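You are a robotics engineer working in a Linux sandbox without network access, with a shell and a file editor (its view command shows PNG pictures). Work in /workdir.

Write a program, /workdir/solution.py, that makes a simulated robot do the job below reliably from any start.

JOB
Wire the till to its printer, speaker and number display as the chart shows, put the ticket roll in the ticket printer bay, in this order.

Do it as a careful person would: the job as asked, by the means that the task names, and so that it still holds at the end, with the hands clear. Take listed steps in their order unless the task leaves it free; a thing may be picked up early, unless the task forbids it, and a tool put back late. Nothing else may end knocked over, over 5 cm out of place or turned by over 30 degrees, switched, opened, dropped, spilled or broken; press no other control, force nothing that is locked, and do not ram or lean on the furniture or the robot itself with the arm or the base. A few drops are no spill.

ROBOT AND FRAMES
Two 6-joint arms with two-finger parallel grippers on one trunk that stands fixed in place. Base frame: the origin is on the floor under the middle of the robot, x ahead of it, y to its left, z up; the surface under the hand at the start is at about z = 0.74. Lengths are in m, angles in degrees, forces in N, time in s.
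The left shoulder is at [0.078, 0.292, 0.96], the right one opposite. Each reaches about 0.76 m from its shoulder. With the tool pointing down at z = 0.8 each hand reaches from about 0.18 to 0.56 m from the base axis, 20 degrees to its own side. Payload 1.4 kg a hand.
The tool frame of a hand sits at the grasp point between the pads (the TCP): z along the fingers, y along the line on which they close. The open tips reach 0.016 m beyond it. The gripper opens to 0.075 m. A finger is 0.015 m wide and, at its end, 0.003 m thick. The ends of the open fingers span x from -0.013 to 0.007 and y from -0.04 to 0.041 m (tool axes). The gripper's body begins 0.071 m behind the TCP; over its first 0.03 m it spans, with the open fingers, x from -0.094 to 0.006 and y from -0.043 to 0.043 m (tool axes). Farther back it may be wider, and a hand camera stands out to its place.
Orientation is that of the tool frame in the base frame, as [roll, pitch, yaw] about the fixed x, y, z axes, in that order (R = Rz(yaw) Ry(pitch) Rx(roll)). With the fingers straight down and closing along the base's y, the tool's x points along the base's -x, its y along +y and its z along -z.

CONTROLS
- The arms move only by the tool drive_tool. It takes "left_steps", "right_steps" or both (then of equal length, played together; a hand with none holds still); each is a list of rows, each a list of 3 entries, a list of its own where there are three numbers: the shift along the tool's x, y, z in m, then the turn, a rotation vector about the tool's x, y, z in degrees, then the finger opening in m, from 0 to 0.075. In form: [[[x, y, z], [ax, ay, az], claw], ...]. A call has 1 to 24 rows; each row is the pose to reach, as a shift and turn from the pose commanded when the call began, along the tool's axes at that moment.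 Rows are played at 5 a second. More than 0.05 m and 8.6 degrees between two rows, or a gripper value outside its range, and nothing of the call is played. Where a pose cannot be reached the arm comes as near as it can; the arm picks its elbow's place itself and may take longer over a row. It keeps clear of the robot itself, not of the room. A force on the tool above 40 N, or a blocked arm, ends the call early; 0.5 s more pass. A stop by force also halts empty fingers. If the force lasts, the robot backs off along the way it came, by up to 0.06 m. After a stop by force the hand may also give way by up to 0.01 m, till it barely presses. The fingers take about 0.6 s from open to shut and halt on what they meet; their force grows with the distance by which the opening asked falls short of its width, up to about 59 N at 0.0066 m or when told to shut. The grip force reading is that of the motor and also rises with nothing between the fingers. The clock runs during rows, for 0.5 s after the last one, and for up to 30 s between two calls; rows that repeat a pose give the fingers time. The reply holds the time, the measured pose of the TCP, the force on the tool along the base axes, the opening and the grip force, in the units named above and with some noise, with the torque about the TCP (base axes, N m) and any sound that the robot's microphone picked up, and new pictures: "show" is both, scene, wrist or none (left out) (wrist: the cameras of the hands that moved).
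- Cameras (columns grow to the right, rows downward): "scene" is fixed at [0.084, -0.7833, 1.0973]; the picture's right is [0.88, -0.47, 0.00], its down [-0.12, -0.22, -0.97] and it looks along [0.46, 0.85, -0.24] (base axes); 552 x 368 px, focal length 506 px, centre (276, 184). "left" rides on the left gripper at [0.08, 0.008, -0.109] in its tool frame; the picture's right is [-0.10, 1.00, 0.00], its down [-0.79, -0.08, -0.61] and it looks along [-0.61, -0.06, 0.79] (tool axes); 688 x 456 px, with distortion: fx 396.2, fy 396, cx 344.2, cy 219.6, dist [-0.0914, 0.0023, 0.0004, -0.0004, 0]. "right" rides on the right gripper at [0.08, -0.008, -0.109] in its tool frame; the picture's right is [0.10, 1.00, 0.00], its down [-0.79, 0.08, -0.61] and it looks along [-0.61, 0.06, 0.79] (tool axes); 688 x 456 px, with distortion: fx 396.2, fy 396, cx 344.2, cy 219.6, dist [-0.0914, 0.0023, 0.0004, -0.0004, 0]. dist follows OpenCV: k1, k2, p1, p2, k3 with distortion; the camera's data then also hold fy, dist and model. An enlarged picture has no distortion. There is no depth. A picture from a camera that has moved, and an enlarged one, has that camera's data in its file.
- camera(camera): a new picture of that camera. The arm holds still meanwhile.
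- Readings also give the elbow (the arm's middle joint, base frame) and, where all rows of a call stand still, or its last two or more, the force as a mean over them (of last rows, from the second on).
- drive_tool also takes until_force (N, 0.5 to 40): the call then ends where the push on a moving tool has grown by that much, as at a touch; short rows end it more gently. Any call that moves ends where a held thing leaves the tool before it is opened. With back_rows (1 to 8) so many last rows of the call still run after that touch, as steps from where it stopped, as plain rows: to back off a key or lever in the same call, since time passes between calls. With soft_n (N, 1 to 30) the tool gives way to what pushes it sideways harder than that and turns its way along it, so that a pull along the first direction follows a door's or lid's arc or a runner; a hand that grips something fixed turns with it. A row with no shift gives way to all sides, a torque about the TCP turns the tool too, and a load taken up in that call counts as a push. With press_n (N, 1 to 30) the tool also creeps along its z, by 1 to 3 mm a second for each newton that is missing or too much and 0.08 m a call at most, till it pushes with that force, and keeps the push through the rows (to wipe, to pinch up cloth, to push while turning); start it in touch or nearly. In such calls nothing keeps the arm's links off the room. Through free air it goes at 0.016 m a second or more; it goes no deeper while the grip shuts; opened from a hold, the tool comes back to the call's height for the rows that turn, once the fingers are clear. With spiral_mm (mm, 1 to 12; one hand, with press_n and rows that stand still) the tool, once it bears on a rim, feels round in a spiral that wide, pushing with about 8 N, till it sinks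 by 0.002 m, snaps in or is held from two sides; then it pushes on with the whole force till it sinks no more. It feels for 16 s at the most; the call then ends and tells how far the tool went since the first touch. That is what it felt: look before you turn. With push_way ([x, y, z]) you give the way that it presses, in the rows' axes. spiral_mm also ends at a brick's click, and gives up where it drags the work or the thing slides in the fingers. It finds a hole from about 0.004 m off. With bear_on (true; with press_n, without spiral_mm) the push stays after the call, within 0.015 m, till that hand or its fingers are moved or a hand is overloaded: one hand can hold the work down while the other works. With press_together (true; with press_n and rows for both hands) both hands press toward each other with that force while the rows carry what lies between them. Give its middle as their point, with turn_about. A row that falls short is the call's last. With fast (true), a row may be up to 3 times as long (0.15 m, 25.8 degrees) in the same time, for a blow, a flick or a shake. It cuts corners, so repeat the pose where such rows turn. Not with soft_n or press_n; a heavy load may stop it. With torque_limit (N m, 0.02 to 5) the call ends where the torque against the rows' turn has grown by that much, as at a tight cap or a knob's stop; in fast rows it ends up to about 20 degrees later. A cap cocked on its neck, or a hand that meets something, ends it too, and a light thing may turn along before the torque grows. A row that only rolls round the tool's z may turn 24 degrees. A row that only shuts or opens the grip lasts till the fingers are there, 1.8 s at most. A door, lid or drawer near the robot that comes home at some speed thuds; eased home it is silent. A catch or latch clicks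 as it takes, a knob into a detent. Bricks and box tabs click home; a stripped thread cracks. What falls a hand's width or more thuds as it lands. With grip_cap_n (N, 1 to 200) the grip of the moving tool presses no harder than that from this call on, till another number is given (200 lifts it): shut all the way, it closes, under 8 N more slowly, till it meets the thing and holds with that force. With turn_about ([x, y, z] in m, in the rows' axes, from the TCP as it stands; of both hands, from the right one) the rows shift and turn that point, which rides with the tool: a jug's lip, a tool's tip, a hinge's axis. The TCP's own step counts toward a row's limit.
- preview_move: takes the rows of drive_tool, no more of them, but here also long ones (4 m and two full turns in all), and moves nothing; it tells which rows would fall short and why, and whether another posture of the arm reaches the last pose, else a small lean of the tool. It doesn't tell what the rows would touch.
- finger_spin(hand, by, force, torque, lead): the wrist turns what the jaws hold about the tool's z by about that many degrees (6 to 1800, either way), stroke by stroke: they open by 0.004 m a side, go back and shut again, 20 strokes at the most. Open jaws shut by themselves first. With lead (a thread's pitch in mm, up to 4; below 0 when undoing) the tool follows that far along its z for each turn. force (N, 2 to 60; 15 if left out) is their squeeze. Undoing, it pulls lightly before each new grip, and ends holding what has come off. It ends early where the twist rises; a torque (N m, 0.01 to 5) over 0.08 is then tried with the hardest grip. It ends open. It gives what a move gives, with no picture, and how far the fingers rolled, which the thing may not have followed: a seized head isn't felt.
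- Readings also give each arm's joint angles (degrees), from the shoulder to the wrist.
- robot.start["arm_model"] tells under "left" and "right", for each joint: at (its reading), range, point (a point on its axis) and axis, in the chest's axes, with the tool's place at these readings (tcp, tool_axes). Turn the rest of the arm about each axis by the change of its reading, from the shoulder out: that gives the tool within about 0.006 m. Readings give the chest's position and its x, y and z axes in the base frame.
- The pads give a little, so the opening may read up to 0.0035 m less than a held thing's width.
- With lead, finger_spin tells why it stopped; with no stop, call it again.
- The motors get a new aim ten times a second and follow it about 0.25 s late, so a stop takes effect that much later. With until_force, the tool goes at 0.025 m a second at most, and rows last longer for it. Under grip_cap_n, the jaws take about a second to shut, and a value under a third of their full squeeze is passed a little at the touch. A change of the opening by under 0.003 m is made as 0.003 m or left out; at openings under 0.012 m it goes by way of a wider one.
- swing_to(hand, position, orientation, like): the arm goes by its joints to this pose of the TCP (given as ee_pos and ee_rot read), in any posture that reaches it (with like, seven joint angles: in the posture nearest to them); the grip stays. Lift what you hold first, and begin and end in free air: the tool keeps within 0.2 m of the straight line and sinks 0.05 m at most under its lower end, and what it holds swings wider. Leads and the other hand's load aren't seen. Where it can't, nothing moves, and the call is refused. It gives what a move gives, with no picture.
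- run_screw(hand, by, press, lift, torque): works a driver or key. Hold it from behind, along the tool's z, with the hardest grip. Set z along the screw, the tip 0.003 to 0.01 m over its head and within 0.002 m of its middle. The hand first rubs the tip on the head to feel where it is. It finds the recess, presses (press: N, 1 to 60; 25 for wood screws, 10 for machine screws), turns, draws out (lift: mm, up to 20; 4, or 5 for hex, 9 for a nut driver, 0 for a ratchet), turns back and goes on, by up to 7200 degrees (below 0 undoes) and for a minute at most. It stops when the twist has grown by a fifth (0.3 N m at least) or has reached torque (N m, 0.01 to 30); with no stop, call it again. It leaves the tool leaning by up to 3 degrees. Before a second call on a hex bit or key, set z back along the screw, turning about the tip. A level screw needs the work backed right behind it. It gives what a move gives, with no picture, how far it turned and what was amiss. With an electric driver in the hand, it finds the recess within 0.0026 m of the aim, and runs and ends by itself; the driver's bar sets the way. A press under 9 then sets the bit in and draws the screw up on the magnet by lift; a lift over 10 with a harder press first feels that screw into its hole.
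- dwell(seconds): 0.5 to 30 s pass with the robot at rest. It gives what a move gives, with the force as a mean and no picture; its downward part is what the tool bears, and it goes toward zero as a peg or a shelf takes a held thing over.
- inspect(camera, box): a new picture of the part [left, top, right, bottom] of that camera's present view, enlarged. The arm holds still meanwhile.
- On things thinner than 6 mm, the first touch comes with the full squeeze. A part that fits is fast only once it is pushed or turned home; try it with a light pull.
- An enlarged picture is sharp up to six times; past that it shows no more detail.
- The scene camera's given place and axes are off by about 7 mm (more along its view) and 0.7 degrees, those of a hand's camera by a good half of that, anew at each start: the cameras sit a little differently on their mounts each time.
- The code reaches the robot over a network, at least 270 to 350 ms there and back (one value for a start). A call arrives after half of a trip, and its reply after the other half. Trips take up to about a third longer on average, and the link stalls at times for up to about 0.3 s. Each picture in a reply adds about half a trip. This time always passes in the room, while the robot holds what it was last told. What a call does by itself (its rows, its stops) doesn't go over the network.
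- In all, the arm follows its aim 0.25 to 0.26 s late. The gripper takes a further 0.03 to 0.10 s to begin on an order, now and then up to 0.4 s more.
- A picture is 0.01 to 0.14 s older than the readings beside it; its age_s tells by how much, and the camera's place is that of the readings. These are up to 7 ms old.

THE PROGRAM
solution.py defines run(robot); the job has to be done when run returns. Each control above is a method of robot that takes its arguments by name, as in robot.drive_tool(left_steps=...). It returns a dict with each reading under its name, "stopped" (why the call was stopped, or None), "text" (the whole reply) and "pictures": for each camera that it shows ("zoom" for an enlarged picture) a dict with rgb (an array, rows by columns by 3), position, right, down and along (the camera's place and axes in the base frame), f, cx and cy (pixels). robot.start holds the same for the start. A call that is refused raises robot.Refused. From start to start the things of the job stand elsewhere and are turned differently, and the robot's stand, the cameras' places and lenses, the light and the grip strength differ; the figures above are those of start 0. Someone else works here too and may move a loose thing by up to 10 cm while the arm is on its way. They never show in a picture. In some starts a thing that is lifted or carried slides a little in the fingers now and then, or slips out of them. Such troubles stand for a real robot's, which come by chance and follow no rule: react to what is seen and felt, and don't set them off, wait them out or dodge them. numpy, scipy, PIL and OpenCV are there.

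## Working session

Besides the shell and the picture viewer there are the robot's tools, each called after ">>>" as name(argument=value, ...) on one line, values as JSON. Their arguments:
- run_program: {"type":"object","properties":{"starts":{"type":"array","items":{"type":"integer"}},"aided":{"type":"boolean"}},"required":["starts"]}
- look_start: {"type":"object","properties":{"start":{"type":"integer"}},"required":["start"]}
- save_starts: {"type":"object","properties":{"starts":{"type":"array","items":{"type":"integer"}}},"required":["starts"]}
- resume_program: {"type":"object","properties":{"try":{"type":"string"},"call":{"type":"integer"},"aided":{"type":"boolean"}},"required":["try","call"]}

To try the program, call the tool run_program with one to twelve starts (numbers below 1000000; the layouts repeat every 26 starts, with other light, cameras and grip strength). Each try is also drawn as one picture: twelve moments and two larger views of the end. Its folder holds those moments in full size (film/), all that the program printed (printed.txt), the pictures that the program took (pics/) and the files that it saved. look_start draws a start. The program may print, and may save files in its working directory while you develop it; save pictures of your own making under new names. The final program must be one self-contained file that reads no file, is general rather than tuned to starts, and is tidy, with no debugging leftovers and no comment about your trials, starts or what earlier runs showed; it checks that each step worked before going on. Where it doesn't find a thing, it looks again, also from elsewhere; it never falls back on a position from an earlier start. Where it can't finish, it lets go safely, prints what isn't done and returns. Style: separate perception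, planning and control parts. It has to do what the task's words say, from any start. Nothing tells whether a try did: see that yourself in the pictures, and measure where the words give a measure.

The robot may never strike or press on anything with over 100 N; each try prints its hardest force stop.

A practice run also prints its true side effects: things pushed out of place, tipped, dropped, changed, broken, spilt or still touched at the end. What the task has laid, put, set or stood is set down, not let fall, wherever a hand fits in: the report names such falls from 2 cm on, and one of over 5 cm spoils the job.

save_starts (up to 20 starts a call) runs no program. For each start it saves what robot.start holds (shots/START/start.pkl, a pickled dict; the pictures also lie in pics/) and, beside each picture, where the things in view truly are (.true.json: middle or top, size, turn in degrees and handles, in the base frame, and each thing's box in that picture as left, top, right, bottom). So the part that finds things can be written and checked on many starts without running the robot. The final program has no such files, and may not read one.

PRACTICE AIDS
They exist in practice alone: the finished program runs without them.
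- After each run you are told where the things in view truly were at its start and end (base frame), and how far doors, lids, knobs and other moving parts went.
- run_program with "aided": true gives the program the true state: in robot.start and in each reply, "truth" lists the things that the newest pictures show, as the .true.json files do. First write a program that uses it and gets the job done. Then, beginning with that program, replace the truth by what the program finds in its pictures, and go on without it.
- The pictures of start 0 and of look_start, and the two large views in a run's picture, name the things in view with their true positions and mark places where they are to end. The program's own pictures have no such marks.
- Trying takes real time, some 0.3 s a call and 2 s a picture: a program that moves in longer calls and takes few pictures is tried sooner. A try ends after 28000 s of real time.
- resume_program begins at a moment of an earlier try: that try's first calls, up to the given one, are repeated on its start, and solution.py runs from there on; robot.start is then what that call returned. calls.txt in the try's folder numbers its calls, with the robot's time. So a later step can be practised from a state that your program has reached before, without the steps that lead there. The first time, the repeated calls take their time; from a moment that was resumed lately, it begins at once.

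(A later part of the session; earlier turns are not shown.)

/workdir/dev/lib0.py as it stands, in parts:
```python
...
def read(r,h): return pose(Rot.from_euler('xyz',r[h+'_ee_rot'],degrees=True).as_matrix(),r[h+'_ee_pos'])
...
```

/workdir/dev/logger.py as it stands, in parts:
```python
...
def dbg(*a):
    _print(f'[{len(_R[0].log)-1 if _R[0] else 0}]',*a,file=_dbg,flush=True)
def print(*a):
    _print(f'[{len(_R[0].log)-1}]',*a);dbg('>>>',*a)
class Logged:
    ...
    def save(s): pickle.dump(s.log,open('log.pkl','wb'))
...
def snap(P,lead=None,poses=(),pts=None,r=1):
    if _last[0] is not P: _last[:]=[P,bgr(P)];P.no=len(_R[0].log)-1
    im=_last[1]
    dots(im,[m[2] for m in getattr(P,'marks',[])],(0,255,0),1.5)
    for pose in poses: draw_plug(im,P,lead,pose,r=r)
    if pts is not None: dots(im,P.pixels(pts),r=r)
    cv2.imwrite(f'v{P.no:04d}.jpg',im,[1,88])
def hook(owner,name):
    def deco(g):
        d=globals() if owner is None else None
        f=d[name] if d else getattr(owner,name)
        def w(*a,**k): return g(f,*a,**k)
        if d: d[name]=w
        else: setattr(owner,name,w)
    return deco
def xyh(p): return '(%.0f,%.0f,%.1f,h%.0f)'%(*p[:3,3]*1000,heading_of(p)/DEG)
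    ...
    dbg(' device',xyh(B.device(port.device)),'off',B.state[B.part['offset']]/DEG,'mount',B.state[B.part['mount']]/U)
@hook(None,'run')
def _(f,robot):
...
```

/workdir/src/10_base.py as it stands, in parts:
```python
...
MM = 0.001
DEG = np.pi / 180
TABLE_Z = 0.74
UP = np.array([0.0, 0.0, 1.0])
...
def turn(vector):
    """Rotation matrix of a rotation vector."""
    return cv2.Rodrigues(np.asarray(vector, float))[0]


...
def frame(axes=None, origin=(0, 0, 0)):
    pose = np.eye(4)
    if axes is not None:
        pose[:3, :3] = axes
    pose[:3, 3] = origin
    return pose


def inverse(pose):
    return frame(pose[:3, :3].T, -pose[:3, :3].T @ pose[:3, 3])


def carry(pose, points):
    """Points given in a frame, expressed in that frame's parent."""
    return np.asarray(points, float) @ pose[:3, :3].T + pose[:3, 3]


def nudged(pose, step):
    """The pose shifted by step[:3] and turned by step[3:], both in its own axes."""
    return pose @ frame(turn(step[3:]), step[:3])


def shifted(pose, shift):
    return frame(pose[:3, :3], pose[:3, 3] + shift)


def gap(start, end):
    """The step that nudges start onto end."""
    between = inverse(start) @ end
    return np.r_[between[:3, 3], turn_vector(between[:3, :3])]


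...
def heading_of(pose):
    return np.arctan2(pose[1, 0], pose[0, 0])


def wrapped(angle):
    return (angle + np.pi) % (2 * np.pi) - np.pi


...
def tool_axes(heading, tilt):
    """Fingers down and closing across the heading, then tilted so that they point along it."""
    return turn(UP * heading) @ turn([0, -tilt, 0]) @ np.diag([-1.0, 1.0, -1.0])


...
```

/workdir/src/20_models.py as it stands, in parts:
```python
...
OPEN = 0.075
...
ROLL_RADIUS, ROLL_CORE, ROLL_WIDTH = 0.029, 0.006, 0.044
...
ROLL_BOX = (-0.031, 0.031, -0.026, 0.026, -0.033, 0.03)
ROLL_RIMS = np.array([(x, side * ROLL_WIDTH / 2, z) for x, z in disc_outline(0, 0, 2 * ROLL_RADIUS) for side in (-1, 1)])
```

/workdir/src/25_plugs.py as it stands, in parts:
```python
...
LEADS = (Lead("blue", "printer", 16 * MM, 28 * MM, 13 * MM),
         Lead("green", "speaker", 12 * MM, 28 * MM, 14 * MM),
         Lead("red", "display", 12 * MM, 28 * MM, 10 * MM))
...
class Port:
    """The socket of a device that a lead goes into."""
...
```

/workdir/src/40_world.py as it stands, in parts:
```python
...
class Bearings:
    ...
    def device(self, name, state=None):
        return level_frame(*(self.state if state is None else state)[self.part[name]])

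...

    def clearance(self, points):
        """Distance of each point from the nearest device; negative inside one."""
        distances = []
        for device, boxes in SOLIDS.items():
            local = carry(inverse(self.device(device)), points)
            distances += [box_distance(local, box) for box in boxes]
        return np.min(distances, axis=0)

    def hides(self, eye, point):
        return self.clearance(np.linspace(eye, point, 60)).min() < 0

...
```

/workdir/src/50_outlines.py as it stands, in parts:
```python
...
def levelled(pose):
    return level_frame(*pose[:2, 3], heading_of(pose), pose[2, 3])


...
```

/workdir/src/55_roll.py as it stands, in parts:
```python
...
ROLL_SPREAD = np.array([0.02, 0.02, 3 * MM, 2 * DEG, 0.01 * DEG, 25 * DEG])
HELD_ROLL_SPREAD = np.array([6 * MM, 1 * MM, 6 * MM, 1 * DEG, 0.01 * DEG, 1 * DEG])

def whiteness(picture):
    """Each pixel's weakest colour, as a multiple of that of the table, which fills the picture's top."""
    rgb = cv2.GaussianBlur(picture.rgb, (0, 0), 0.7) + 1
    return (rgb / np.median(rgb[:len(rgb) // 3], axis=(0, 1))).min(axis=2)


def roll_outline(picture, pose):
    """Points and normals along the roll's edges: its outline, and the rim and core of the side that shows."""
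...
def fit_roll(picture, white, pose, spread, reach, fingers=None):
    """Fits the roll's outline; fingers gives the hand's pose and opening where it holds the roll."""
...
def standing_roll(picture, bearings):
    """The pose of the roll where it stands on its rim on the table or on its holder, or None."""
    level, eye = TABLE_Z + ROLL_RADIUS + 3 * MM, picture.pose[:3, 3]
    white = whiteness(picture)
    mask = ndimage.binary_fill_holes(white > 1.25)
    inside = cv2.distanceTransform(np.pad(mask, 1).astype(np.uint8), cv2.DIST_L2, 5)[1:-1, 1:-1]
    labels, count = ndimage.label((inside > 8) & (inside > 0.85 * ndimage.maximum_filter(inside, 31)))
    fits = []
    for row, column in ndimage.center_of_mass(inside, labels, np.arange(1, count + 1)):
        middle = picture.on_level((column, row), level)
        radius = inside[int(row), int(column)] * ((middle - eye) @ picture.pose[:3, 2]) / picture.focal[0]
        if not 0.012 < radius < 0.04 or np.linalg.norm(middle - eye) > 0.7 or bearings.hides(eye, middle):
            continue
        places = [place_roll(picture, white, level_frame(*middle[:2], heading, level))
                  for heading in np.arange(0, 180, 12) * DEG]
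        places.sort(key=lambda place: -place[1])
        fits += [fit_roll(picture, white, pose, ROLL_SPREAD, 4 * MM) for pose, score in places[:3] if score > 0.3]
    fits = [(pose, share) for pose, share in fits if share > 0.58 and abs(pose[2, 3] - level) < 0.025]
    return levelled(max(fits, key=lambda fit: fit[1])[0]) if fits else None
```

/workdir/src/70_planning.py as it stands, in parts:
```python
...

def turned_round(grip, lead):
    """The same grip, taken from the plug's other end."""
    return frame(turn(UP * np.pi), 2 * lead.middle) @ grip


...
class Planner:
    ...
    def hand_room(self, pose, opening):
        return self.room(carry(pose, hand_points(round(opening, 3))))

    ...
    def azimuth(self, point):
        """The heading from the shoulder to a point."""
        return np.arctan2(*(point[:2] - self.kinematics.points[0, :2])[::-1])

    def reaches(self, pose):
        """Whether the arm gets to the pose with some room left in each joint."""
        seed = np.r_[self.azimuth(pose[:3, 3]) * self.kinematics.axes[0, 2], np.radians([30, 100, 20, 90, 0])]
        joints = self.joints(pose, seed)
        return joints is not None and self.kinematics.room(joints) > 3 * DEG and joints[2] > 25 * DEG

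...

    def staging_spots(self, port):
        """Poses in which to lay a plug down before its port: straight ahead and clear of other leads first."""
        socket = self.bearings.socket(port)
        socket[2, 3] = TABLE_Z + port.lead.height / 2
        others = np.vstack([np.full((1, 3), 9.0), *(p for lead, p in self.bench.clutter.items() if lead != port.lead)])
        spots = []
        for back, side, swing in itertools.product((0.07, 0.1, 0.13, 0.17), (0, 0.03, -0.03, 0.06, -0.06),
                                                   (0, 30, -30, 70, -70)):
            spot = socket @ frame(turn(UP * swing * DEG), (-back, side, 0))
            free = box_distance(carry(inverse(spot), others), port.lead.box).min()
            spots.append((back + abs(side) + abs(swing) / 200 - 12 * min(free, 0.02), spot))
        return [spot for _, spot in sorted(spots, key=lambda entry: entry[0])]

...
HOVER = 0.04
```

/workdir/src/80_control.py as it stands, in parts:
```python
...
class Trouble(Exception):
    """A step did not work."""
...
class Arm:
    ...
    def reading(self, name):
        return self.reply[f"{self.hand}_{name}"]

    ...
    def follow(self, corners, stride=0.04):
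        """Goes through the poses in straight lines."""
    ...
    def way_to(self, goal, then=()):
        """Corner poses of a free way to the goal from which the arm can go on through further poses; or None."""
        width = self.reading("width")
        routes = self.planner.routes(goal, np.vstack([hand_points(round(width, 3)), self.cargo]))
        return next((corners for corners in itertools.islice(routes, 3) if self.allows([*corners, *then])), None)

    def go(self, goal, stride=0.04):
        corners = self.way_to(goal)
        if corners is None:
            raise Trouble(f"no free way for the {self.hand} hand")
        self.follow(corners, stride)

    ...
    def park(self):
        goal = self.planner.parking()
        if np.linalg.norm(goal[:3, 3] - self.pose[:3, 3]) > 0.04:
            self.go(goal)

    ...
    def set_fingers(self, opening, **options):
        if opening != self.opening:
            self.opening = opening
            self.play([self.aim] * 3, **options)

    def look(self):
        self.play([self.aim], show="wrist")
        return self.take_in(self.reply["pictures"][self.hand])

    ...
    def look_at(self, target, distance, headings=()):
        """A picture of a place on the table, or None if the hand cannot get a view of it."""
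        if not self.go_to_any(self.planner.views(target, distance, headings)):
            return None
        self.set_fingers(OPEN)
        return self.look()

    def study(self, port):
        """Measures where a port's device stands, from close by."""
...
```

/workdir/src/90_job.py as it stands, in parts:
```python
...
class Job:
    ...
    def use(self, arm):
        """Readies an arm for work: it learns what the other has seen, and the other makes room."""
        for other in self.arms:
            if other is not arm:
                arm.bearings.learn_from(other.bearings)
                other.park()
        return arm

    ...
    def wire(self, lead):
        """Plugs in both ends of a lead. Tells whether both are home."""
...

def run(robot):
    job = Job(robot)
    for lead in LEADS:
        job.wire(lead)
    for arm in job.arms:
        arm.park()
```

View /tmp/m2.png

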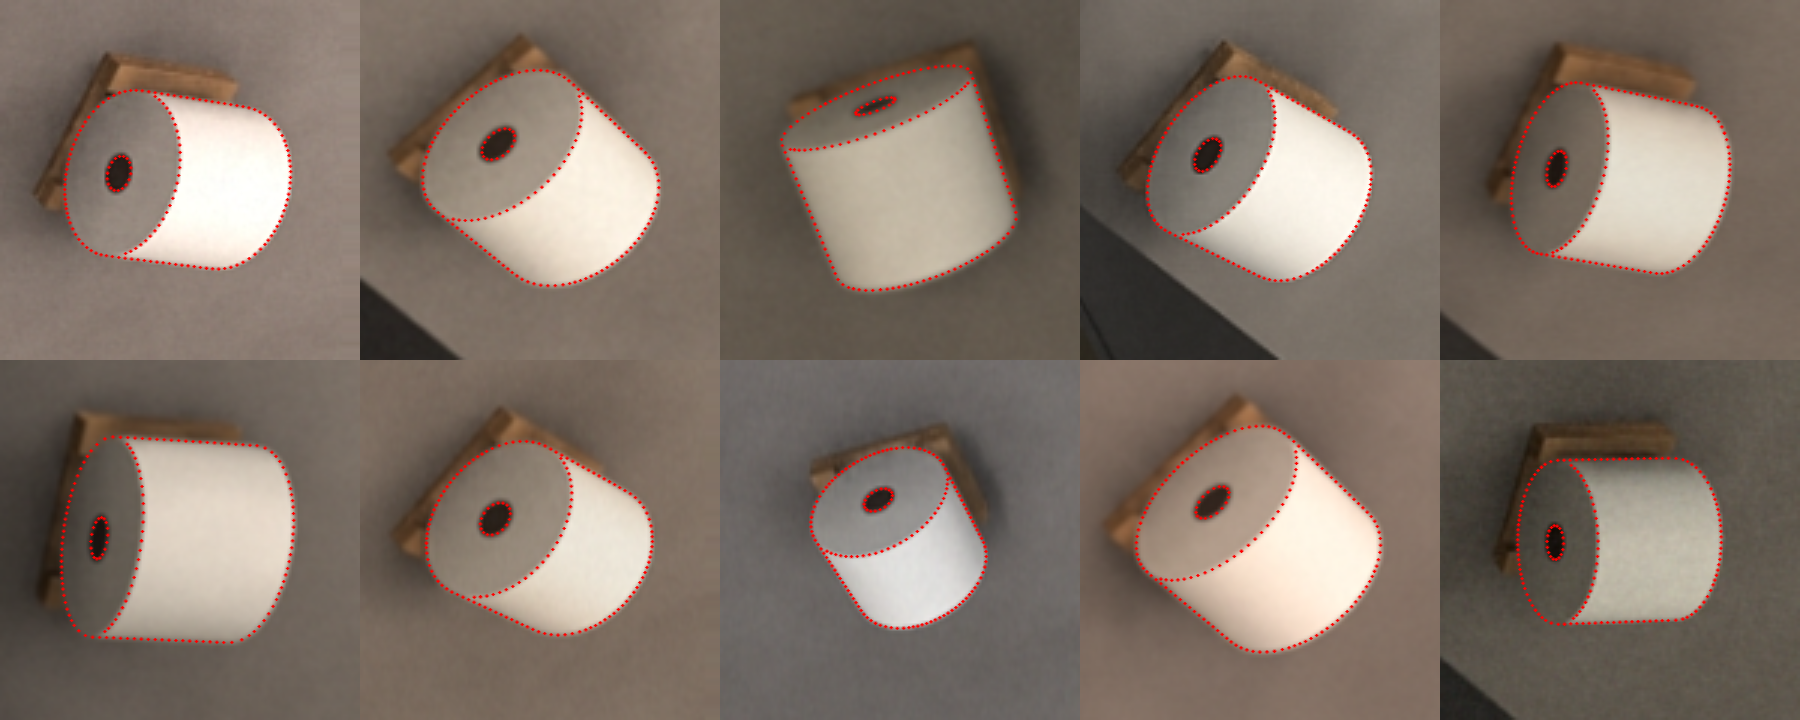

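```bash
cd /workdir; python - <<'EOF'
p='/workdir/src/55_roll.py'; s=open(p).read()
s=s.replace("share > 0.58 and abs(pose[2, 3] - level) < 0.025","share > 0.66 and abs(pose[2, 3] - level) < 0.035")
s=s.replace("        if not 0.012 < radius < 0.04 or np.linalg.norm(middle - eye) > 0.7 or bearings.hides(eye, middle):\n",
"        behind = carry(inverse(bearings.device(\"printer\")), middle)[0]\n        if not 0.012 < radius < 0.04 or np.linalg.norm(middle - eye) > 0.7 or behind > 0.3 \\\n                or bearings.hides(eye, middle):\n")
s=s.replace("HELD_ROLL_SPREAD = np.array([6 * MM, 1 * MM, 6 * MM, 1 * DEG, 0.01 * DEG, 1 * DEG])","HELD_ROLL_SPREAD = np.array([6 * MM, 0.5 * MM, 6 * MM, 0.3 * DEG, 0.01 * DEG, 0.3 * DEG])")
s+='''

def roll_near(picture, pose, spread=ROLL_SPREAD, fingers=None):
    """The roll's pose if it is seen close to this one, else None."""
    pose, share = fit_roll(picture, whiteness(picture), pose, spread, 8 * MM, fingers)
    return pose if share > 0.5 else None
'''
open(p,'w').write(s)

p='/workdir/src/20_models.py'; s=open(p).read()
s=s.replace('''ROLL_RIMS =''','''# The middle of the roll as it stands in the bay, in the printer's frame, and the height of the bay's walls.
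ROLL_SEAT, BAY_DEPTH = np.array([0.047, 0.0, 0.08 + ROLL_RADIUS]), 0.024
ROLL_RIMS =''')
open(p,'w').write(s)

p='/workdir/src/70_planning.py'; s=open(p).read()
s=s.replace('''def turned_round(''','''def roll_grip(tilt):
    """The hand in the frame of the roll, which it holds by the flat sides, just short of the core."""
    return frame(tool_axes(0, tilt)) @ frame(None, (-1 * MM, 0, -21 * MM))


def turned_round(''')
s=s.replace('''    def staging_spots(''','''    def roll_grips(self, roll):
        """Poses of the hand on the roll, those with room to spare and an easy posture first."""
        poses = []
        for half_turn, tilt in itertools.product((0, np.pi), np.array([20, 5, 35, -10, 50, 60]) * DEG):
            pose = roll @ frame(turn(UP * half_turn)) @ roll_grip(tilt)
            room = self.hand_room(pose, OPEN)
            if room > 4 * MM and self.reaches(pose) and self.reaches(nudged(pose, BACK_OFF)):
                skew = wrapped(heading_of(roll) + half_turn - self.azimuth(roll[:3, 3]))
                poses.append((abs(skew) + abs(tilt - 20 * DEG) - 100 * min(room, 0.015), pose))
        return [pose for _, pose in sorted(poses, key=lambda entry: entry[0])]

    def loading_tilts(self):
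        """The tilts with which the hand can lower the roll into the bay."""
        for tilt in np.array([25, 35, 45, 55, 62]) * DEG:
            pose = self.bearings.seat() @ roll_grip(tilt)
            if self.reaches(pose) and self.reaches(shifted(pose, (BAY_DEPTH + 0.02) * UP)):
                yield tilt

    def staging_spots(''')
s+="BACK_OFF = np.array([0, 0, -0.05, 0, 0, 0])\n"
open(p,'w').write(s)

p='/workdir/src/40_world.py'; s=open(p).read()
s=s.replace('''    def clearance(self''','''    def seat(self):
        """The roll's pose in the printer's bay."""
        return self.device("printer") @ frame(None, ROLL_SEAT)

    def clearance(self''')
open(p,'w').write(s)
EOF
cat > src/86_loading.py <<'EOF'


class Loading:
    """One hand's work on the ticket roll."""

    def __init__(self, arm):
        self.arm, self.planner, self.bearings = arm, arm.planner, arm.bearings
        self.held = None

    def holding(self):
        return self.arm.opening == 0 and -5 * MM < self.arm.reading("width") - ROLL_WIDTH < 2 * MM

    def pick(self, roll):
        """Closes in on the roll by sight, grips it and lifts it."""
        arm = self.arm
        arm.set_fingers(OPEN)
        poses = self.planner.roll_grips(roll)
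        pose = next((p for p in poses if arm.way_to(nudged(p, BACK_OFF), then=[p])), None)
        if pose is None:
            raise Trouble(f"the {arm.hand} hand cannot take the roll")
        grip = inverse(roll) @ pose
        arm.go(nudged(pose, BACK_OFF))
        for share in (0.4, 0.0, 0.0, None):
            roll = roll_near(arm.look(), roll)
            if roll is None:
                raise Trouble("the roll is not between the fingers")
            roll = levelled(roll)
            if share is None or np.linalg.norm(gap(arm.pose, roll @ grip)[:3]) < 2.5 * MM:
                break
            arm.follow([nudged(roll @ grip, share * BACK_OFF)], 0.02)
        self.held = carry(inverse(arm.pose), roll[:3, 3]) * (1, 0, 1)
        arm.set_fingers(0.0)
        if not self.holding():
            raise Trouble("the fingers did not close on the roll's sides")
        arm.cargo = ROLL_RIMS + self.held
        arm.follow([shifted(arm.pose, 0.025 * UP)], 0.01)

    def sight(self):
        """Looks at where the roll sits in the fingers."""
        arm = self.arm
        picture = arm.look()
        if not self.holding():
            raise Trouble("the roll has left the fingers")
        roll = roll_near(picture, arm.pose @ frame(None, self.held), HELD_ROLL_SPREAD, (arm.pose, arm.reading("width")))
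        if roll is not None:
            self.held = carry(inverse(arm.pose), roll[:3, 3]) * (1, 0, 1)

    def hand_at(self, tilt, place):
        """The hand's pose with the roll at this place in the frame of its seat."""
        return self.bearings.seat() @ frame(tool_axes(0, tilt), place) @ frame(None, -self.held)

    def height(self):
        """How far the roll is above its seat."""
        return carry(self.arm.pose, self.held)[2] - self.bearings.seat()[2, 3]

    def lower(self):
        """Takes the roll to the bay and sets it down there, feeling for the gap if it meets a wall."""
        arm, over, inside = self.arm, BAY_DEPTH + 0.012, BAY_DEPTH - 0.012
        tilt = next((t for t in self.planner.loading_tilts()
                     if arm.way_to(self.hand_at(t, (0, 0, over)), then=[self.hand_at(t, (0, 0, 0))])), None)
        if tilt is None:
            raise Trouble(f"the {arm.hand} hand cannot reach the bay")
        arm.go(self.hand_at(tilt, (0, 0, over)), 0.025)
        self.sight()
        for side in np.array([0, 3.5, -3.5, 7, -7]) * MM:
            arm.follow([self.hand_at(tilt, (0, side, over - 6 * MM)), self.hand_at(tilt, (0, side, inside))], 0.006)
            if self.height() < inside + 5 * MM:
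                break
        arm.follow([self.hand_at(tilt, (0, side / 2, -2 * MM))], 0.005)
        if self.height() > 8 * MM:
            raise Trouble("the roll does not go down into the bay")
        self.release()

    def release(self):
        self.arm.set_fingers(0.062)
        self.held, self.arm.cargo = None, np.zeros((0, 3))
        self.arm.follow([shifted(nudged(self.arm.pose, 0.6 * BACK_OFF), 0.015 * UP)], 0.015)

    def seated(self):
        """Whether the roll is seen to stand in the bay."""
        seat = self.bearings.seat()
        roll = roll_near(self.arm.look(), seat)
        return roll is not None and np.linalg.norm(gap(seat, roll) * (1, 1, 1, 0.03, 0.03, 0.03)) < 0.01

    def let_go(self):
        """After trouble: puts the roll down on the table if it is still held, and lifts the hand."""
        arm = self.arm
        if self.held is not None and self.holding():
            arm.follow([shifted(arm.pose, UP * max(BAY_DEPTH + 0.02 - self.height(), 0))], 0.015)
            seat = self.bearings.seat()
            for back, side in itertools.product((0.15, 0.08, 0.22), (0.14, 0.22)):
                pose = self.hand_at(20 * DEG, (-back, side, TABLE_Z + ROLL_RADIUS - seat[2, 3]))
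                if arm.way_to(shifted(pose, HOVER * UP), then=[pose]):
                    arm.go(shifted(pose, HOVER * UP), 0.025)
                    arm.follow([pose], 0.008)
                    break
        self.release()
EOF
python - <<'EOF'
p='/workdir/src/90_job.py'; s=open(p).read()
old=s[s.index('def run(robot)'):]
new='''    def roll_arm(self):
        return min(self.arms, key=lambda arm: (not any(arm.planner.loading_tilts()), arm.hand != "left"))

    def find_roll(self):
        """Looks for the roll, first where it was last seen, and notes its pose."""
        arm = self.use(self.roll_arm())
        known = [] if self.bench.roll is None else [self.bench.roll[:3, 3]]
        places = [carry(arm.bearings.device("printer"), (-back, side, ROLL_RADIUS))
                  for side in (0.14, -0.1, 0.35, -0.35) for back in (0.08, 0.18, -0.02, 0.28)]
        for target, distance in [(place, 0.25) for place in known] + [(place, 0.34) for place in places]:
            picture = arm.look_at(target, distance)
            roll = standing_roll(picture, arm.bearings) if picture else None
            if roll is not None:
                self.bench.roll = roll
                return roll
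        raise Trouble("the roll is not to be seen")

    def load_roll(self):
        """Puts the roll in the bay. Tells whether it stands there."""
        for _ in range(5):
            work = Loading(self.use(self.roll_arm()))
            try:
                if "printer" not in work.bearings.studied:
                    work.arm.study(Port("printer", LEADS[0]))
                roll = self.find_roll()
                self.bench.roll = None
                work.pick(roll)
                work.lower()
                if work.seated():
                    print("The roll stands in the bay.")
                    return True
            except Trouble as trouble:
                print(f"Trying again, as {trouble}.")
                work.let_go()
        return False


def run(robot):
    job = Job(robot)
    job.find_roll()
    for lead in LEADS:
        job.wire(lead)
    job.load_roll()
    for arm in job.arms:
        arm.park()
'''
s=s.replace("\n\n"+old,"\n"+new)
open(p,'w').write(s)
p='/workdir/dev/logger.py'; s=open(p).read()
s=s.replace("@hook(None,'run')",'''def true_roll():
    return [(t['centre'],t['yaw'],t['tilt']) for t in (_R[0].truth or []) if t['name']=='ticket roll']
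@hook(None,'standing_roll')
def _(f,P,B):
    r=f(P,B)
    if r is not None: snap(P,pts=carry(r,roll_outline(P,r)[0]))
    dbg('  standing',None if r is None else xyh(r),true_roll());return r
@hook(None,'fit_roll')
def _(f,P,*a,**k):
    r=f(P,*a,**k);P.fit=r;return r
@hook(None,'roll_near')
def _(f,P,pose,*a,**k):
    r=f(P,pose,*a,**k);q,sh=P.fit;snap(P,pts=carry(q,roll_outline(P,q)[0]))
    dbg('  roll near',xyh(q),gap(pose,q)/U,'%.2f'%sh,true_roll());return r
@hook(Loading,'height')
def _(f,s):
    dbg('  roll at',carry(inverse(s.bearings.seat())@s.arm.pose,s.held)/MM,'held',s.held/MM,'w',s.arm.reading('width'),'f',s.arm.reading('force'),'tilt %.0f'%(np.arccos(-s.arm.pose[2,2])/DEG));return f(s)
@hook(None,'run')''')
open(p,'w').write(s)
EOF
cat > dev/x4.py <<'EOF'
def run(robot):
    robot=Logged(robot)
    try:
        job=Job(robot);job.find_roll();job.load_roll();job.arms[0].park()
    except Exception: dbg(traceback.format_exc());raise
    finally: robot.save()
EOF
dev/build.sh dev/logger.py dev/x4.py
```

```text
1920 solution.py
```

>>> run_program(starts=[0,11,13,22,24,15], aided=true)

```text
start 0: the program ran to its end; ended at 53 s after 33 calls; force stops 0; side effects: none; picture: runs/014_start0/film.png
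truly, at the start (base frame, m): blue lead middle [0.355, 0.242, 0.743]; blue plug middle [0.43, 0.139, 0.746], turned -102.0 degrees; blue plug middle [0.465, 0.305, 0.746], turned -102.0 degrees; green lead middle [0.318, -0.036, 0.744]; green plug middle [0.416, -0.01, 0.746], turned -115.0 degrees; green plug middle [0.361, -0.127, 0.746], turned -114.0 degrees; red lead middle [0.335, -0.114, 0.743]; red plug middle [0.448, 0.067, 0.746], turned -86.0 degrees; red plug middle [0.48, -0.275, 0.746], turned -87.0 degrees; ticket roll middle [0.442, 0.464, 0.773], turned -27.0 degrees; roll holder middle [0.442, 0.464, 0.745], turned -27.0 degrees
truly, at the end (base frame, m): blue lead middle [0.355, 0.242, 0.743]; blue plug middle [0.43, 0.139, 0.746], turned -102.0 degrees; blue plug middle [0.465, 0.305, 0.746], turned -102.0 degrees; green lead middle [0.318, -0.036, 0.744]; green plug middle [0.416, -0.01, 0.746], turned -115.0 degrees; green plug middle [0.361, -0.127, 0.746], turned -114.0 degrees; red lead middle [0.335, -0.114, 0.743]; red plug middle [0.448, 0.067, 0.746], turned -86.0 degrees; red plug middle [0.48, -0.275, 0.746], turned -87.0 degrees; ticket roll middle [0.582, 0.309, 0.849], turned -90.0 degrees; ticket printer bay top [0.584, 0.31, 0.82], turned -90.0 degrees; roll holder middle [0.442, 0.464, 0.745], turned -27.0 degrees
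[31] The roll stands in the bay.

start 11: the program ran to its end; ended at 123 s after 78 calls; force stops 0; side effects: none; picture: runs/014_start11/film.png
truly, at the start (base frame, m): blue lead middle [0.341, 0.206, 0.743]; blue plug middle [0.453, 0.144, 0.746], turned -77.0 degrees; blue plug middle [0.415, 0.31, 0.746], turned -77.0 degrees; green lead middle [0.343, -0.042, 0.743]; green plug middle [0.4, 0.042, 0.746], turned -74.0 degrees; green plug middle [0.436, -0.083, 0.746], turned -74.0 degrees; red lead middle [0.291, -0.051, 0.743]; red plug middle [0.386, 0.144, 0.747], turned -78.0 degrees; red plug middle [0.448, -0.198, 0.746], turned -80.0 degrees; ticket roll middle [0.554, 0.474, 0.773], turned -10.0 degrees; ticket printer bay top [0.584, 0.36, 0.82], turned -90.0 degrees; roll holder middle [0.554, 0.474, 0.745], turned -10.0 degrees; cream till middle [0.676, 0.109, 0.808], turned -88.0 degrees
truly, at the end (base frame, m): blue lead middle [0.341, 0.206, 0.743]; blue plug middle [0.453, 0.144, 0.746], turned -77.0 degrees; blue plug middle [0.415, 0.31, 0.746], turned -77.0 degrees; green lead middle [0.343, -0.042, 0.743]; green plug middle [0.4, 0.042, 0.746], turned -74.0 degrees; green plug middle [0.436, -0.083, 0.746], turned -74.0 degrees; red lead middle [0.291, -0.051, 0.743]; red plug middle [0.386, 0.144, 0.747], turned -78.0 degrees; red plug middle [0.448, -0.198, 0.746], turned -80.0 degrees; ticket roll middle [0.554, 0.474, 0.773], turned -10.0 degrees; roll holder middle [0.554, 0.474, 0.745], turned -10.0 degrees
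[20] Trying again, as the roll is not between the fingers.
[34] Trying again, as the roll is not between the fingers.
[46] Trying again, as the roll is not between the fingers.
[60] Trying again, as the roll is not between the fingers.
[74] Trying again, as the roll is not between the fingers.

start 13: the program ran to its end; ended at 190 s after 123 calls; force stops 0; side effects: none; picture: runs/014_start13/film.png
truly, at the start (base frame, m): blue lead middle [0.299, 0.053, 0.743]; blue plug middle [0.366, -0.056, 0.746], turned -107.0 degrees; blue plug middle [0.415, 0.107, 0.746], turned -107.0 degrees; green lead middle [0.332, -0.249, 0.743]; green plug middle [0.416, -0.192, 0.746], turned -96.0 degrees; green plug middle [0.403, -0.321, 0.746], turned -96.0 degrees; red lead middle [0.292, -0.321, 0.742]; red plug middle [0.412, -0.143, 0.746], turned -87.0 degrees; red plug middle [0.43, -0.487, 0.746], turned -87.0 degrees; ticket roll middle [0.276, 0.21, 0.773], turned -27.0 degrees; ticket printer bay top [0.534, 0.16, 0.82], turned -90.0 degrees; roll holder middle [0.276, 0.209, 0.745], turned -27.0 degrees; cream till middle [0.628, -0.097, 0.808], turned -87.0 degrees
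truly, at the end (base frame, m): blue lead middle [0.299, 0.053, 0.743]; blue plug middle [0.366, -0.056, 0.746], turned -107.0 degrees; blue plug middle [0.415, 0.107, 0.746], turned -107.0 degrees; green lead middle [0.332, -0.249, 0.743]; green plug middle [0.416, -0.192, 0.746], turned -96.0 degrees; green plug middle [0.403, -0.321, 0.746], turned -96.0 degrees; red lead middle [0.292, -0.321, 0.742]; red plug middle [0.412, -0.143, 0.746], turned -87.0 degrees; red plug middle [0.43, -0.487, 0.746], turned -87.0 degrees; ticket roll middle [0.505, 0.178, 0.869], turned -109.0 degrees; roll holder middle [0.276, 0.209, 0.745], turned -27.0 degrees
[66] Trying again, as the left hand cannot take the roll.
[93] Trying again, as the left hand cannot take the roll.
[106] Trying again, as the roll is not between the fingers.
[119] Trying again, as the roll is not between the fingers.

start 22: the program ran to its end; ended at 64 s after 39 calls; force stops 0; side effects: none; picture: runs/014_start22/film.png
truly, at the start (base frame, m): blue lead middle [0.449, -0.008, 0.743]; blue plug middle [0.507, -0.122, 0.746], turned -111.0 degrees; blue plug middle [0.569, 0.036, 0.746], turned -112.0 degrees; green lead middle [0.329, -0.13, 0.743]; green plug middle [0.424, -0.097, 0.746], turned -110.0 degrees; green plug middle [0.379, -0.218, 0.746], turned -110.0 degrees; red lead middle [0.303, -0.283, 0.743]; red plug middle [0.482, -0.167, 0.746], turned -117.0 degrees; ticket roll middle [0.666, 0.086, 0.773], turned 0.0 degrees; ticket printer bay top [0.703, -0.052, 0.82], turned -135.0 degrees; cream till middle [0.612, -0.343, 0.808], turned -138.0 degrees
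truly, at the end (base frame, m): blue lead middle [0.449, -0.008, 0.743]; blue plug middle [0.507, -0.122, 0.746], turned -111.0 degrees; blue plug middle [0.569, 0.036, 0.746], turned -112.0 degrees; green lead middle [0.329, -0.13, 0.743]; green plug middle [0.424, -0.097, 0.746], turned -110.0 degrees; green plug middle [0.379, -0.218, 0.746], turned -110.0 degrees; red lead middle [0.303, -0.283, 0.743]; red plug middle [0.482, -0.167, 0.746], turned -117.0 degrees; red plug middle [0.384, -0.468, 0.746], turned -89.0 degrees; ticket roll middle [0.666, 0.086, 0.773], turned 0.0 degrees; ticket printer bay top [0.703, -0.052, 0.82], turned -135.0 degrees; cream till middle [0.612, -0.343, 0.808], turned -138.0 degrees
[11] Trying again, as the left hand cannot take the roll.
[17] Trying again, as the left hand cannot take the roll.
[23] Trying again, as the left hand cannot take the roll.
[29] Trying again, as the left hand cannot take the roll.
[35] Trying again, as the left hand cannot take the roll.

start 24: the program ran to its end; ended at 53 s after 35 calls; force stops 0; side effects: none; picture: runs/014_start24/film.png
truly, at the start (base frame, m): blue lead middle [0.339, 0.394, 0.743]; blue plug middle [0.443, 0.32, 0.746], turned -84.0 degrees; blue plug middle [0.425, 0.489, 0.746], turned -84.0 degrees; green lead middle [0.368, 0.073, 0.743]; green plug middle [0.436, 0.148, 0.746], turned -82.0 degrees; green plug middle [0.455, 0.02, 0.746], turned -82.0 degrees; red lead middle [0.283, 0.035, 0.742]; red plug middle [0.335, 0.243, 0.746], turned -68.0 degrees; red plug middle [0.467, -0.076, 0.746], turned -67.0 degrees; ticket roll middle [0.478, 0.389, 0.773], turned 151.0 degrees; ticket printer bay top [0.584, 0.46, 0.82], turned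 -90.0 degrees; roll holder middle [0.478, 0.39, 0.745], turned 151.0 degrees
truly, at the end (base frame, m): blue lead middle [0.339, 0.394, 0.743]; blue plug middle [0.443, 0.32, 0.746], turned -84.0 degrees; blue plug middle [0.425, 0.489, 0.746], turned -84.0 degrees; green lead middle [0.368, 0.073, 0.743]; green plug middle [0.436, 0.148, 0.746], turned -82.0 degrees; green plug middle [0.455, 0.02, 0.746], turned -82.0 degrees; red lead middle [0.283, 0.035, 0.742]; red plug middle [0.335, 0.243, 0.746], turned -68.0 degrees; red plug middle [0.467, -0.076, 0.746], turned -67.0 degrees; ticket roll middle [0.58, 0.462, 0.849], turned 90.0 degrees; ticket printer bay top [0.584, 0.46, 0.82], turned -90.0 degrees; roll holder middle [0.478, 0.39, 0.745], turned 151.0 degrees
[33] The roll stands in the bay.

start 15: the program ran to its end; ended at 59 s after 38 calls; force stops 0; side effects: none; picture: runs/014_start15/film.png
truly, at the start (base frame, m): blue lead middle [0.273, 0.316, 0.743]; blue plug middle [0.327, 0.2, 0.746], turned -114.0 degrees; blue plug middle [0.395, 0.356, 0.746], turned -114.0 degrees; green lead middle [0.347, 0.084, 0.743]; green plug middle [0.409, 0.165, 0.746], turned -77.0 degrees; green plug middle [0.438, 0.038, 0.746], turned -77.0 degrees; red lead middle [0.286, -0.071, 0.743]; red plug middle [0.398, 0.113, 0.746], turned -84.0 degrees; red plug middle [0.43, -0.231, 0.746], turned -85.0 degrees; ticket roll middle [0.379, 0.65, 0.773], turned -125.0 degrees; ticket printer bay top [0.534, 0.41, 0.82], turned -90.0 degrees
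truly, at the end (base frame, m): blue lead middle [0.273, 0.316, 0.743]; blue plug middle [0.327, 0.2, 0.746], turned -114.0 degrees; blue plug middle [0.395, 0.356, 0.746], turned -114.0 degrees; green lead middle [0.347, 0.084, 0.743]; green plug middle [0.409, 0.165, 0.746], turned -77.0 degrees; green plug middle [0.438, 0.038, 0.746], turned -77.0 degrees; red lead middle [0.286, -0.071, 0.743]; red plug middle [0.398, 0.113, 0.746], turned -84.0 degrees; red plug middle [0.43, -0.231, 0.746], turned -85.0 degrees; ticket roll middle [0.529, 0.41, 0.849], turned -90.0 degrees; ticket printer bay top [0.534, 0.41, 0.82], turned -90.0 degrees; roll holder middle [0.379, 0.65, 0.745], turned -125.0 degrees
[36] The roll stands in the bay.
```

```bash
cd /workdir; for s in 0 11 13 24 15; do echo == $s; grep -v "  pic" runs/014_start$s/debug.txt | cut -c1-190 | head -24; done
```

```text
== 0
[3]   standing (449,473,777.1,h62) [([0.442, 0.464, 0.773], -27.0, 2)]
[3] STUDY left the blue lead into the printer
[9]  device (531,307,740.0,h-0) off [ 0.   0.2 -0.1  1.7 -0.6  0.2] mount [-2.8 -0.6  1.9  0.3  0.  -0.4]
[12]   standing (437,463,775.0,h63) [([0.442, 0.464, 0.773], -27.0, 2)]
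[16]   roll near (436,465,774.9,h62) [ 1.5  1.2 -0.   0.2 -0.  -0.1] 0.89 [([0.442, 0.464, 0.773], -27.0, 2)]
[18]   roll near (435,466,774.2,h63) [ 0.9  1.5 -0.7 -0.   0.   0.1] 0.76 [([0.442, 0.464, 0.773], -27.0, 2)]
[20]   roll near (435,466,774.5,h63) [ 0.1 -0.   0.3  0.2  0.   0.3] 0.62 [([0.442, 0.464, 0.773], -27.0, 2)]
[26]   roll near (578,307,886.1,h180) [ 0.1  0.1 -0.6  0.1 -0.  -0.1] 0.74 [([0.584, 0.309, 0.885], -90.0, 4)]
[27]   roll at [-2.4  0.5 12.8] held [ 0.8  0.  20.7] w 0.0435 f [-0.6, 0.1, -0.2] tilt 25
[28]   roll at [0.4 0.1 0.6] held [ 0.8  0.  20.7] w 0.0435 f [3.0, -0.8, 7.4] tilt 25
[31]   roll near (576,307,850.9,h-1) [-1.3 -0.   1.9 -0.2  0.  -0.1] 0.75 [([0.582, 0.309, 0.849], -90.0, 8)]
[31] >>> The roll stands in the bay.
== 11
[3]   standing (552,473,769.4,h83) [([0.554, 0.474, 0.773], -10.0, 2)]
[3] STUDY left the blue lead into the printer
[9]  device (543,367,740.0,h1) off [-0.  -0.6  0.3 -1.4  1.  -1.7] mount [-5.3  2.6 -1.5  0.1  0.  -0.3]
[12]   standing (561,483,775.8,h81) [([0.554, 0.474, 0.773], -10.0, 2)]
[16]   roll near (562,482,775.5,h81) [-0.9 -1.3 -0.4 -0.7  0.  -0.5] 0.65 [([0.554, 0.474, 0.773], -10.0, 2)]
[18]   roll near (561,484,775.1,h81) [ 1.7  1.3 -0.4 -0.6 -0.   0.3] 0.51 [([0.554, 0.474, 0.773], -10.0, 2)]
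[20]   roll near (562,485,774.2,h80) [ 1.5 -0.7 -0.9 -1.2  0.  -1.6] 0.40 [([0.554, 0.474, 0.773], -10.0, 2)]
[20] >>> Trying again, as the roll is not between the fingers.
[26]   standing (560,482,774.6,h81) [([0.554, 0.474, 0.773], -10.0, 2)]
[30]   roll near (562,482,775.5,h81) [ 0.6 -2.   0.8 -0.4  0.  -0.3] 0.62 [([0.554, 0.474, 0.773], -10.0, 2)]
[32]   roll near (561,483,775.4,h81) [ 1.   0.7 -0.  -0.7  0.  -0. ] 0.52 [([0.554, 0.474, 0.773], -10.0, 2)]
[34]   roll near (563,486,773.5,h78) [ 3.  -1.  -1.9 -1.9  0.  -3. ] 0.41 [([0.554, 0.474, 0.773], -10.0, 2)]
[34] >>> Trying again, as the roll is not between the fingers.
[40]   standing (559,483,774.6,h81) [([0.554, 0.474, 0.773], -10.0, 2)]
[44]   roll near (562,482,775.6,h81) [-0.4 -2.6  1.  -0.5  0.  -0.2] 0.65 [([0.554, 0.474, 0.773], -10.0, 2)]
[46]   roll near (561,483,776.0,h81) [ 0.9  0.7  0.4 -0.6  0.   0.2] 0.47 [([0.554, 0.474, 0.773], -10.0, 2)]
[46] >>> Trying again, as the roll is not between the fingers.
[52]   standing (559,482,774.6,h81) [([0.554, 0.474, 0.773], -10.0, 2)]
[56]   roll near (562,482,775.7,h81) [ 0.2 -2.4  1.1 -0.6  0.  -0.4] 0.65 [([0.554, 0.474, 0.773], -10.0, 2)]
[58]   roll near (561,483,775.4,h81) [ 0.8  0.7 -0.3 -0.5  0.   0.1] 0.51 [([0.554, 0.474, 0.773], -10.0, 2)]
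[60]   roll near (561,484,775.2,h81) [ 0.5  0.4 -0.2 -0.3 -0.   0.2] 0.40 [([0.554, 0.474, 0.773], -10.0, 2)]
[60] >>> Trying again, as the roll is not between the fingers.
[66]   standing (559,483,774.7,h81) [([0.554, 0.474, 0.773], -10.0, 2)]
[70]   roll near (562,482,775.8,h81) [-0.2 -2.8  1.  -0.7 -0.  -0.3] 0.65 [([0.554, 0.474, 0.773], -10.0, 2)]
== 13
[5]   standing None [([0.276, 0.21, 0.773], -27.0, 2)]
[8]   standing (289,199,778.9,h71) [([0.276, 0.21, 0.773], -27.0, 2)]
[8] STUDY left the blue lead into the printer
[14]  device (488,181,740.0,h2) off [ 0.  -0.6  0.1  0.8  4.  -4.8] mount [ 5.2  3.2 -5.   0.4 -0.1 -0.8]
[17]   standing (274,226,773.5,h66) [([0.276, 0.21, 0.773], -27.0, 2)]
[21]   roll near (277,226,773.6,h66) [ 1.8 -2.1  0.1  0.1 -0.  -0.4] 0.75 [([0.276, 0.21, 0.773], -27.0, 2)]
[23]   roll near (278,226,773.1,h66) [ 0.3 -0.7 -0.5 -0.  -0.  -0. ] 0.74 [([0.276, 0.21, 0.773], -27.0, 2)]
[25]   roll near (278,226,773.3,h66) [-0.3 -0.1  0.2  0.2  0.   0.3] 0.62 [([0.276, 0.21, 0.773], -27.0, 2)]
[33]   roll near (534,183,885.3,h-177) [-0.   0.3 -0.3  0.  -0.  -0.2] 0.77 [([0.533, 0.166, 0.883], -91.0, 4)]
[34]   roll at [-0.9  0.6 20. ] held [ 0.9  0.  20.4] w 0.0435 f [-3.2, 0.5, 12.5] tilt 25
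[35]   roll at [-0.7  3.7 18.9] held [ 0.9  0.  20.4] w 0.0435 f [-2.0, -0.5, 17.7] tilt 25
[36]   roll at [ 0.7  1.9 17.1] held [ 0.9  0.  20.4] w 0.0435 f [-6.4, 0.3, 24.3] tilt 26
[37]   roll at [ 1.4  3.3 12.6] held [ 0.9  0.  20.4] w 0.0435 f [-6.8, 0.2, 27.5] tilt 25
[38]   roll at [19.1  2.   5.8] held [ 0.9  0.  20.4] w 0.0435 f [-5.5, 0.5, 27.8] tilt 29
[41]   roll near (529,182,849.4,h-1) [-6.1 -0.6  0.4 -3.2  0.  -3.7] 0.30 [([0.525, 0.166, 0.864], -89.0, 28)]
[45]   standing None [([0.505, 0.178, 0.869], -109.0, 55)]
[48]   standing None [([0.505, 0.178, 0.869], -109.0, 55)]
[51]   standing None [([0.505, 0.178, 0.869], -109.0, 55)]
[54]   standing None [([0.505, 0.178, 0.869], -109.0, 55)]
[57]   standing None [([0.505, 0.178, 0.869], -109.0, 55)]
[60]   standing None [([0.505, 0.178, 0.869], -109.0, 55)]
[63]   standing None [([0.505, 0.178, 0.869], -109.0, 55)]
[66]   standing (642,106,774.8,h7) [([0.505, 0.178, 0.869], -109.0, 55)]
[66] >>> Trying again, as the left hand cannot take the roll.
== 24
[5]   standing (482,392,780.0,h61) [([0.478, 0.389, 0.773], 151.0, 2)]
[5] STUDY left the blue lead into the printer
[11]  device (536,465,740.0,h0) off [ 0.   0.2 -0.1  0.2  0.9 -0.3] mount [-2.   0.1 -3.8 -0.1 -0.1 -0. ]
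[14]   standing (477,394,772.6,h61) [([0.478, 0.389, 0.773], 151.0, 2)]
[18]   roll near (476,394,772.3,h61) [ 0.1  0.7 -0.3 -0.  -0.  -0.1] 0.72 [([0.478, 0.389, 0.773], 151.0, 2)]
[20]   roll near (476,396,771.9,h61) [ 1.6  1.3 -0.4 -0.1  0.   0.2] 0.66 [([0.478, 0.389, 0.773], 151.0, 2)]
[22]   roll near (478,396,772.8,h61) [ 0.8 -1.2  1.  -0.1 -0.   0.3] 0.52 [([0.478, 0.389, 0.773], 151.0, 2)]
[28]   roll near (580,469,887.2,h-180) [ 0.2 -0.1 -0.7 -0.1  0.   0.1] 0.74 [([0.58, 0.464, 0.886], 90.0, 6)]
[29]   roll at [-1.5  0.1  9.8] held [ 0.8 -0.  20.4] w 0.0434 f [4.4, 1.0, -0.5] tilt 25
[30]   roll at [-0.9 -0.6  0.8] held [ 0.8 -0.  20.4] w 0.0434 f [2.9, 1.7, 5.9] tilt 25
[33]   roll near (579,468,850.4,h0) [-2.9  1.6  1.4  0.1  0.   0.1] 0.75 [([0.58, 0.462, 0.849], 90.0, 8)]
[33] >>> The roll stands in the bay.
== 15
[5]   standing None [([0.379, 0.65, 0.773], -125.0, 2)]
[8]   standing (380,667,781.3,h144) [([0.379, 0.65, 0.773], -125.0, 2)]
[8] STUDY left the blue lead into the printer
[14]  device (478,406,740.0,h-1) off [ 0.   0.1 -0.   2.5 -1.5  0.7] mount [ 4.7 -0.5 -1.3  0.3 -0.  -0.3]
[17]   standing (372,648,775.2,h144) [([0.379, 0.65, 0.773], -125.0, 2)]
[21]   roll near (371,648,775.2,h144) [1.5 0.4 0.  0.1 0.  0.1] 1.00 [([0.379, 0.65, 0.773], -125.0, 2)]
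[23]   roll near (372,647,774.7,h144) [-2.   0.2 -0.6  0.1  0.  -0.2] 1.00 [([0.379, 0.65, 0.773], -125.0, 2)]
[25]   roll near (372,647,774.7,h144) [-0.1  0.1  0.  -0.   0.   0.1] 1.00 [([0.379, 0.65, 0.773], -125.0, 2)]
[31]   roll near (523,406,885.4,h179) [-0.2 -0.2 -1.7 -0.1 -0.  -0.1] 0.74 [([0.53, 0.412, 0.885], -90.0, 3)]
[32]   roll at [-0.7 -0.6 12.6] held [ 0.4 -0.  20.5] w 0.0434 f [-0.6, 0.5, -0.5] tilt 25
[33]   roll at [-0.5 -0.1  0.1] held [ 0.4 -0.  20.5] w 0.0434 f [-1.1, 0.5, 3.2] tilt 25
[36]   roll near (522,407,848.9,h-1) [-2.2  1.4 -0.1 -0.4 -0.   0.2] 0.78 [([0.529, 0.41, 0.849], -90.0, 7)]
[36] >>> The roll stands in the bay.
```

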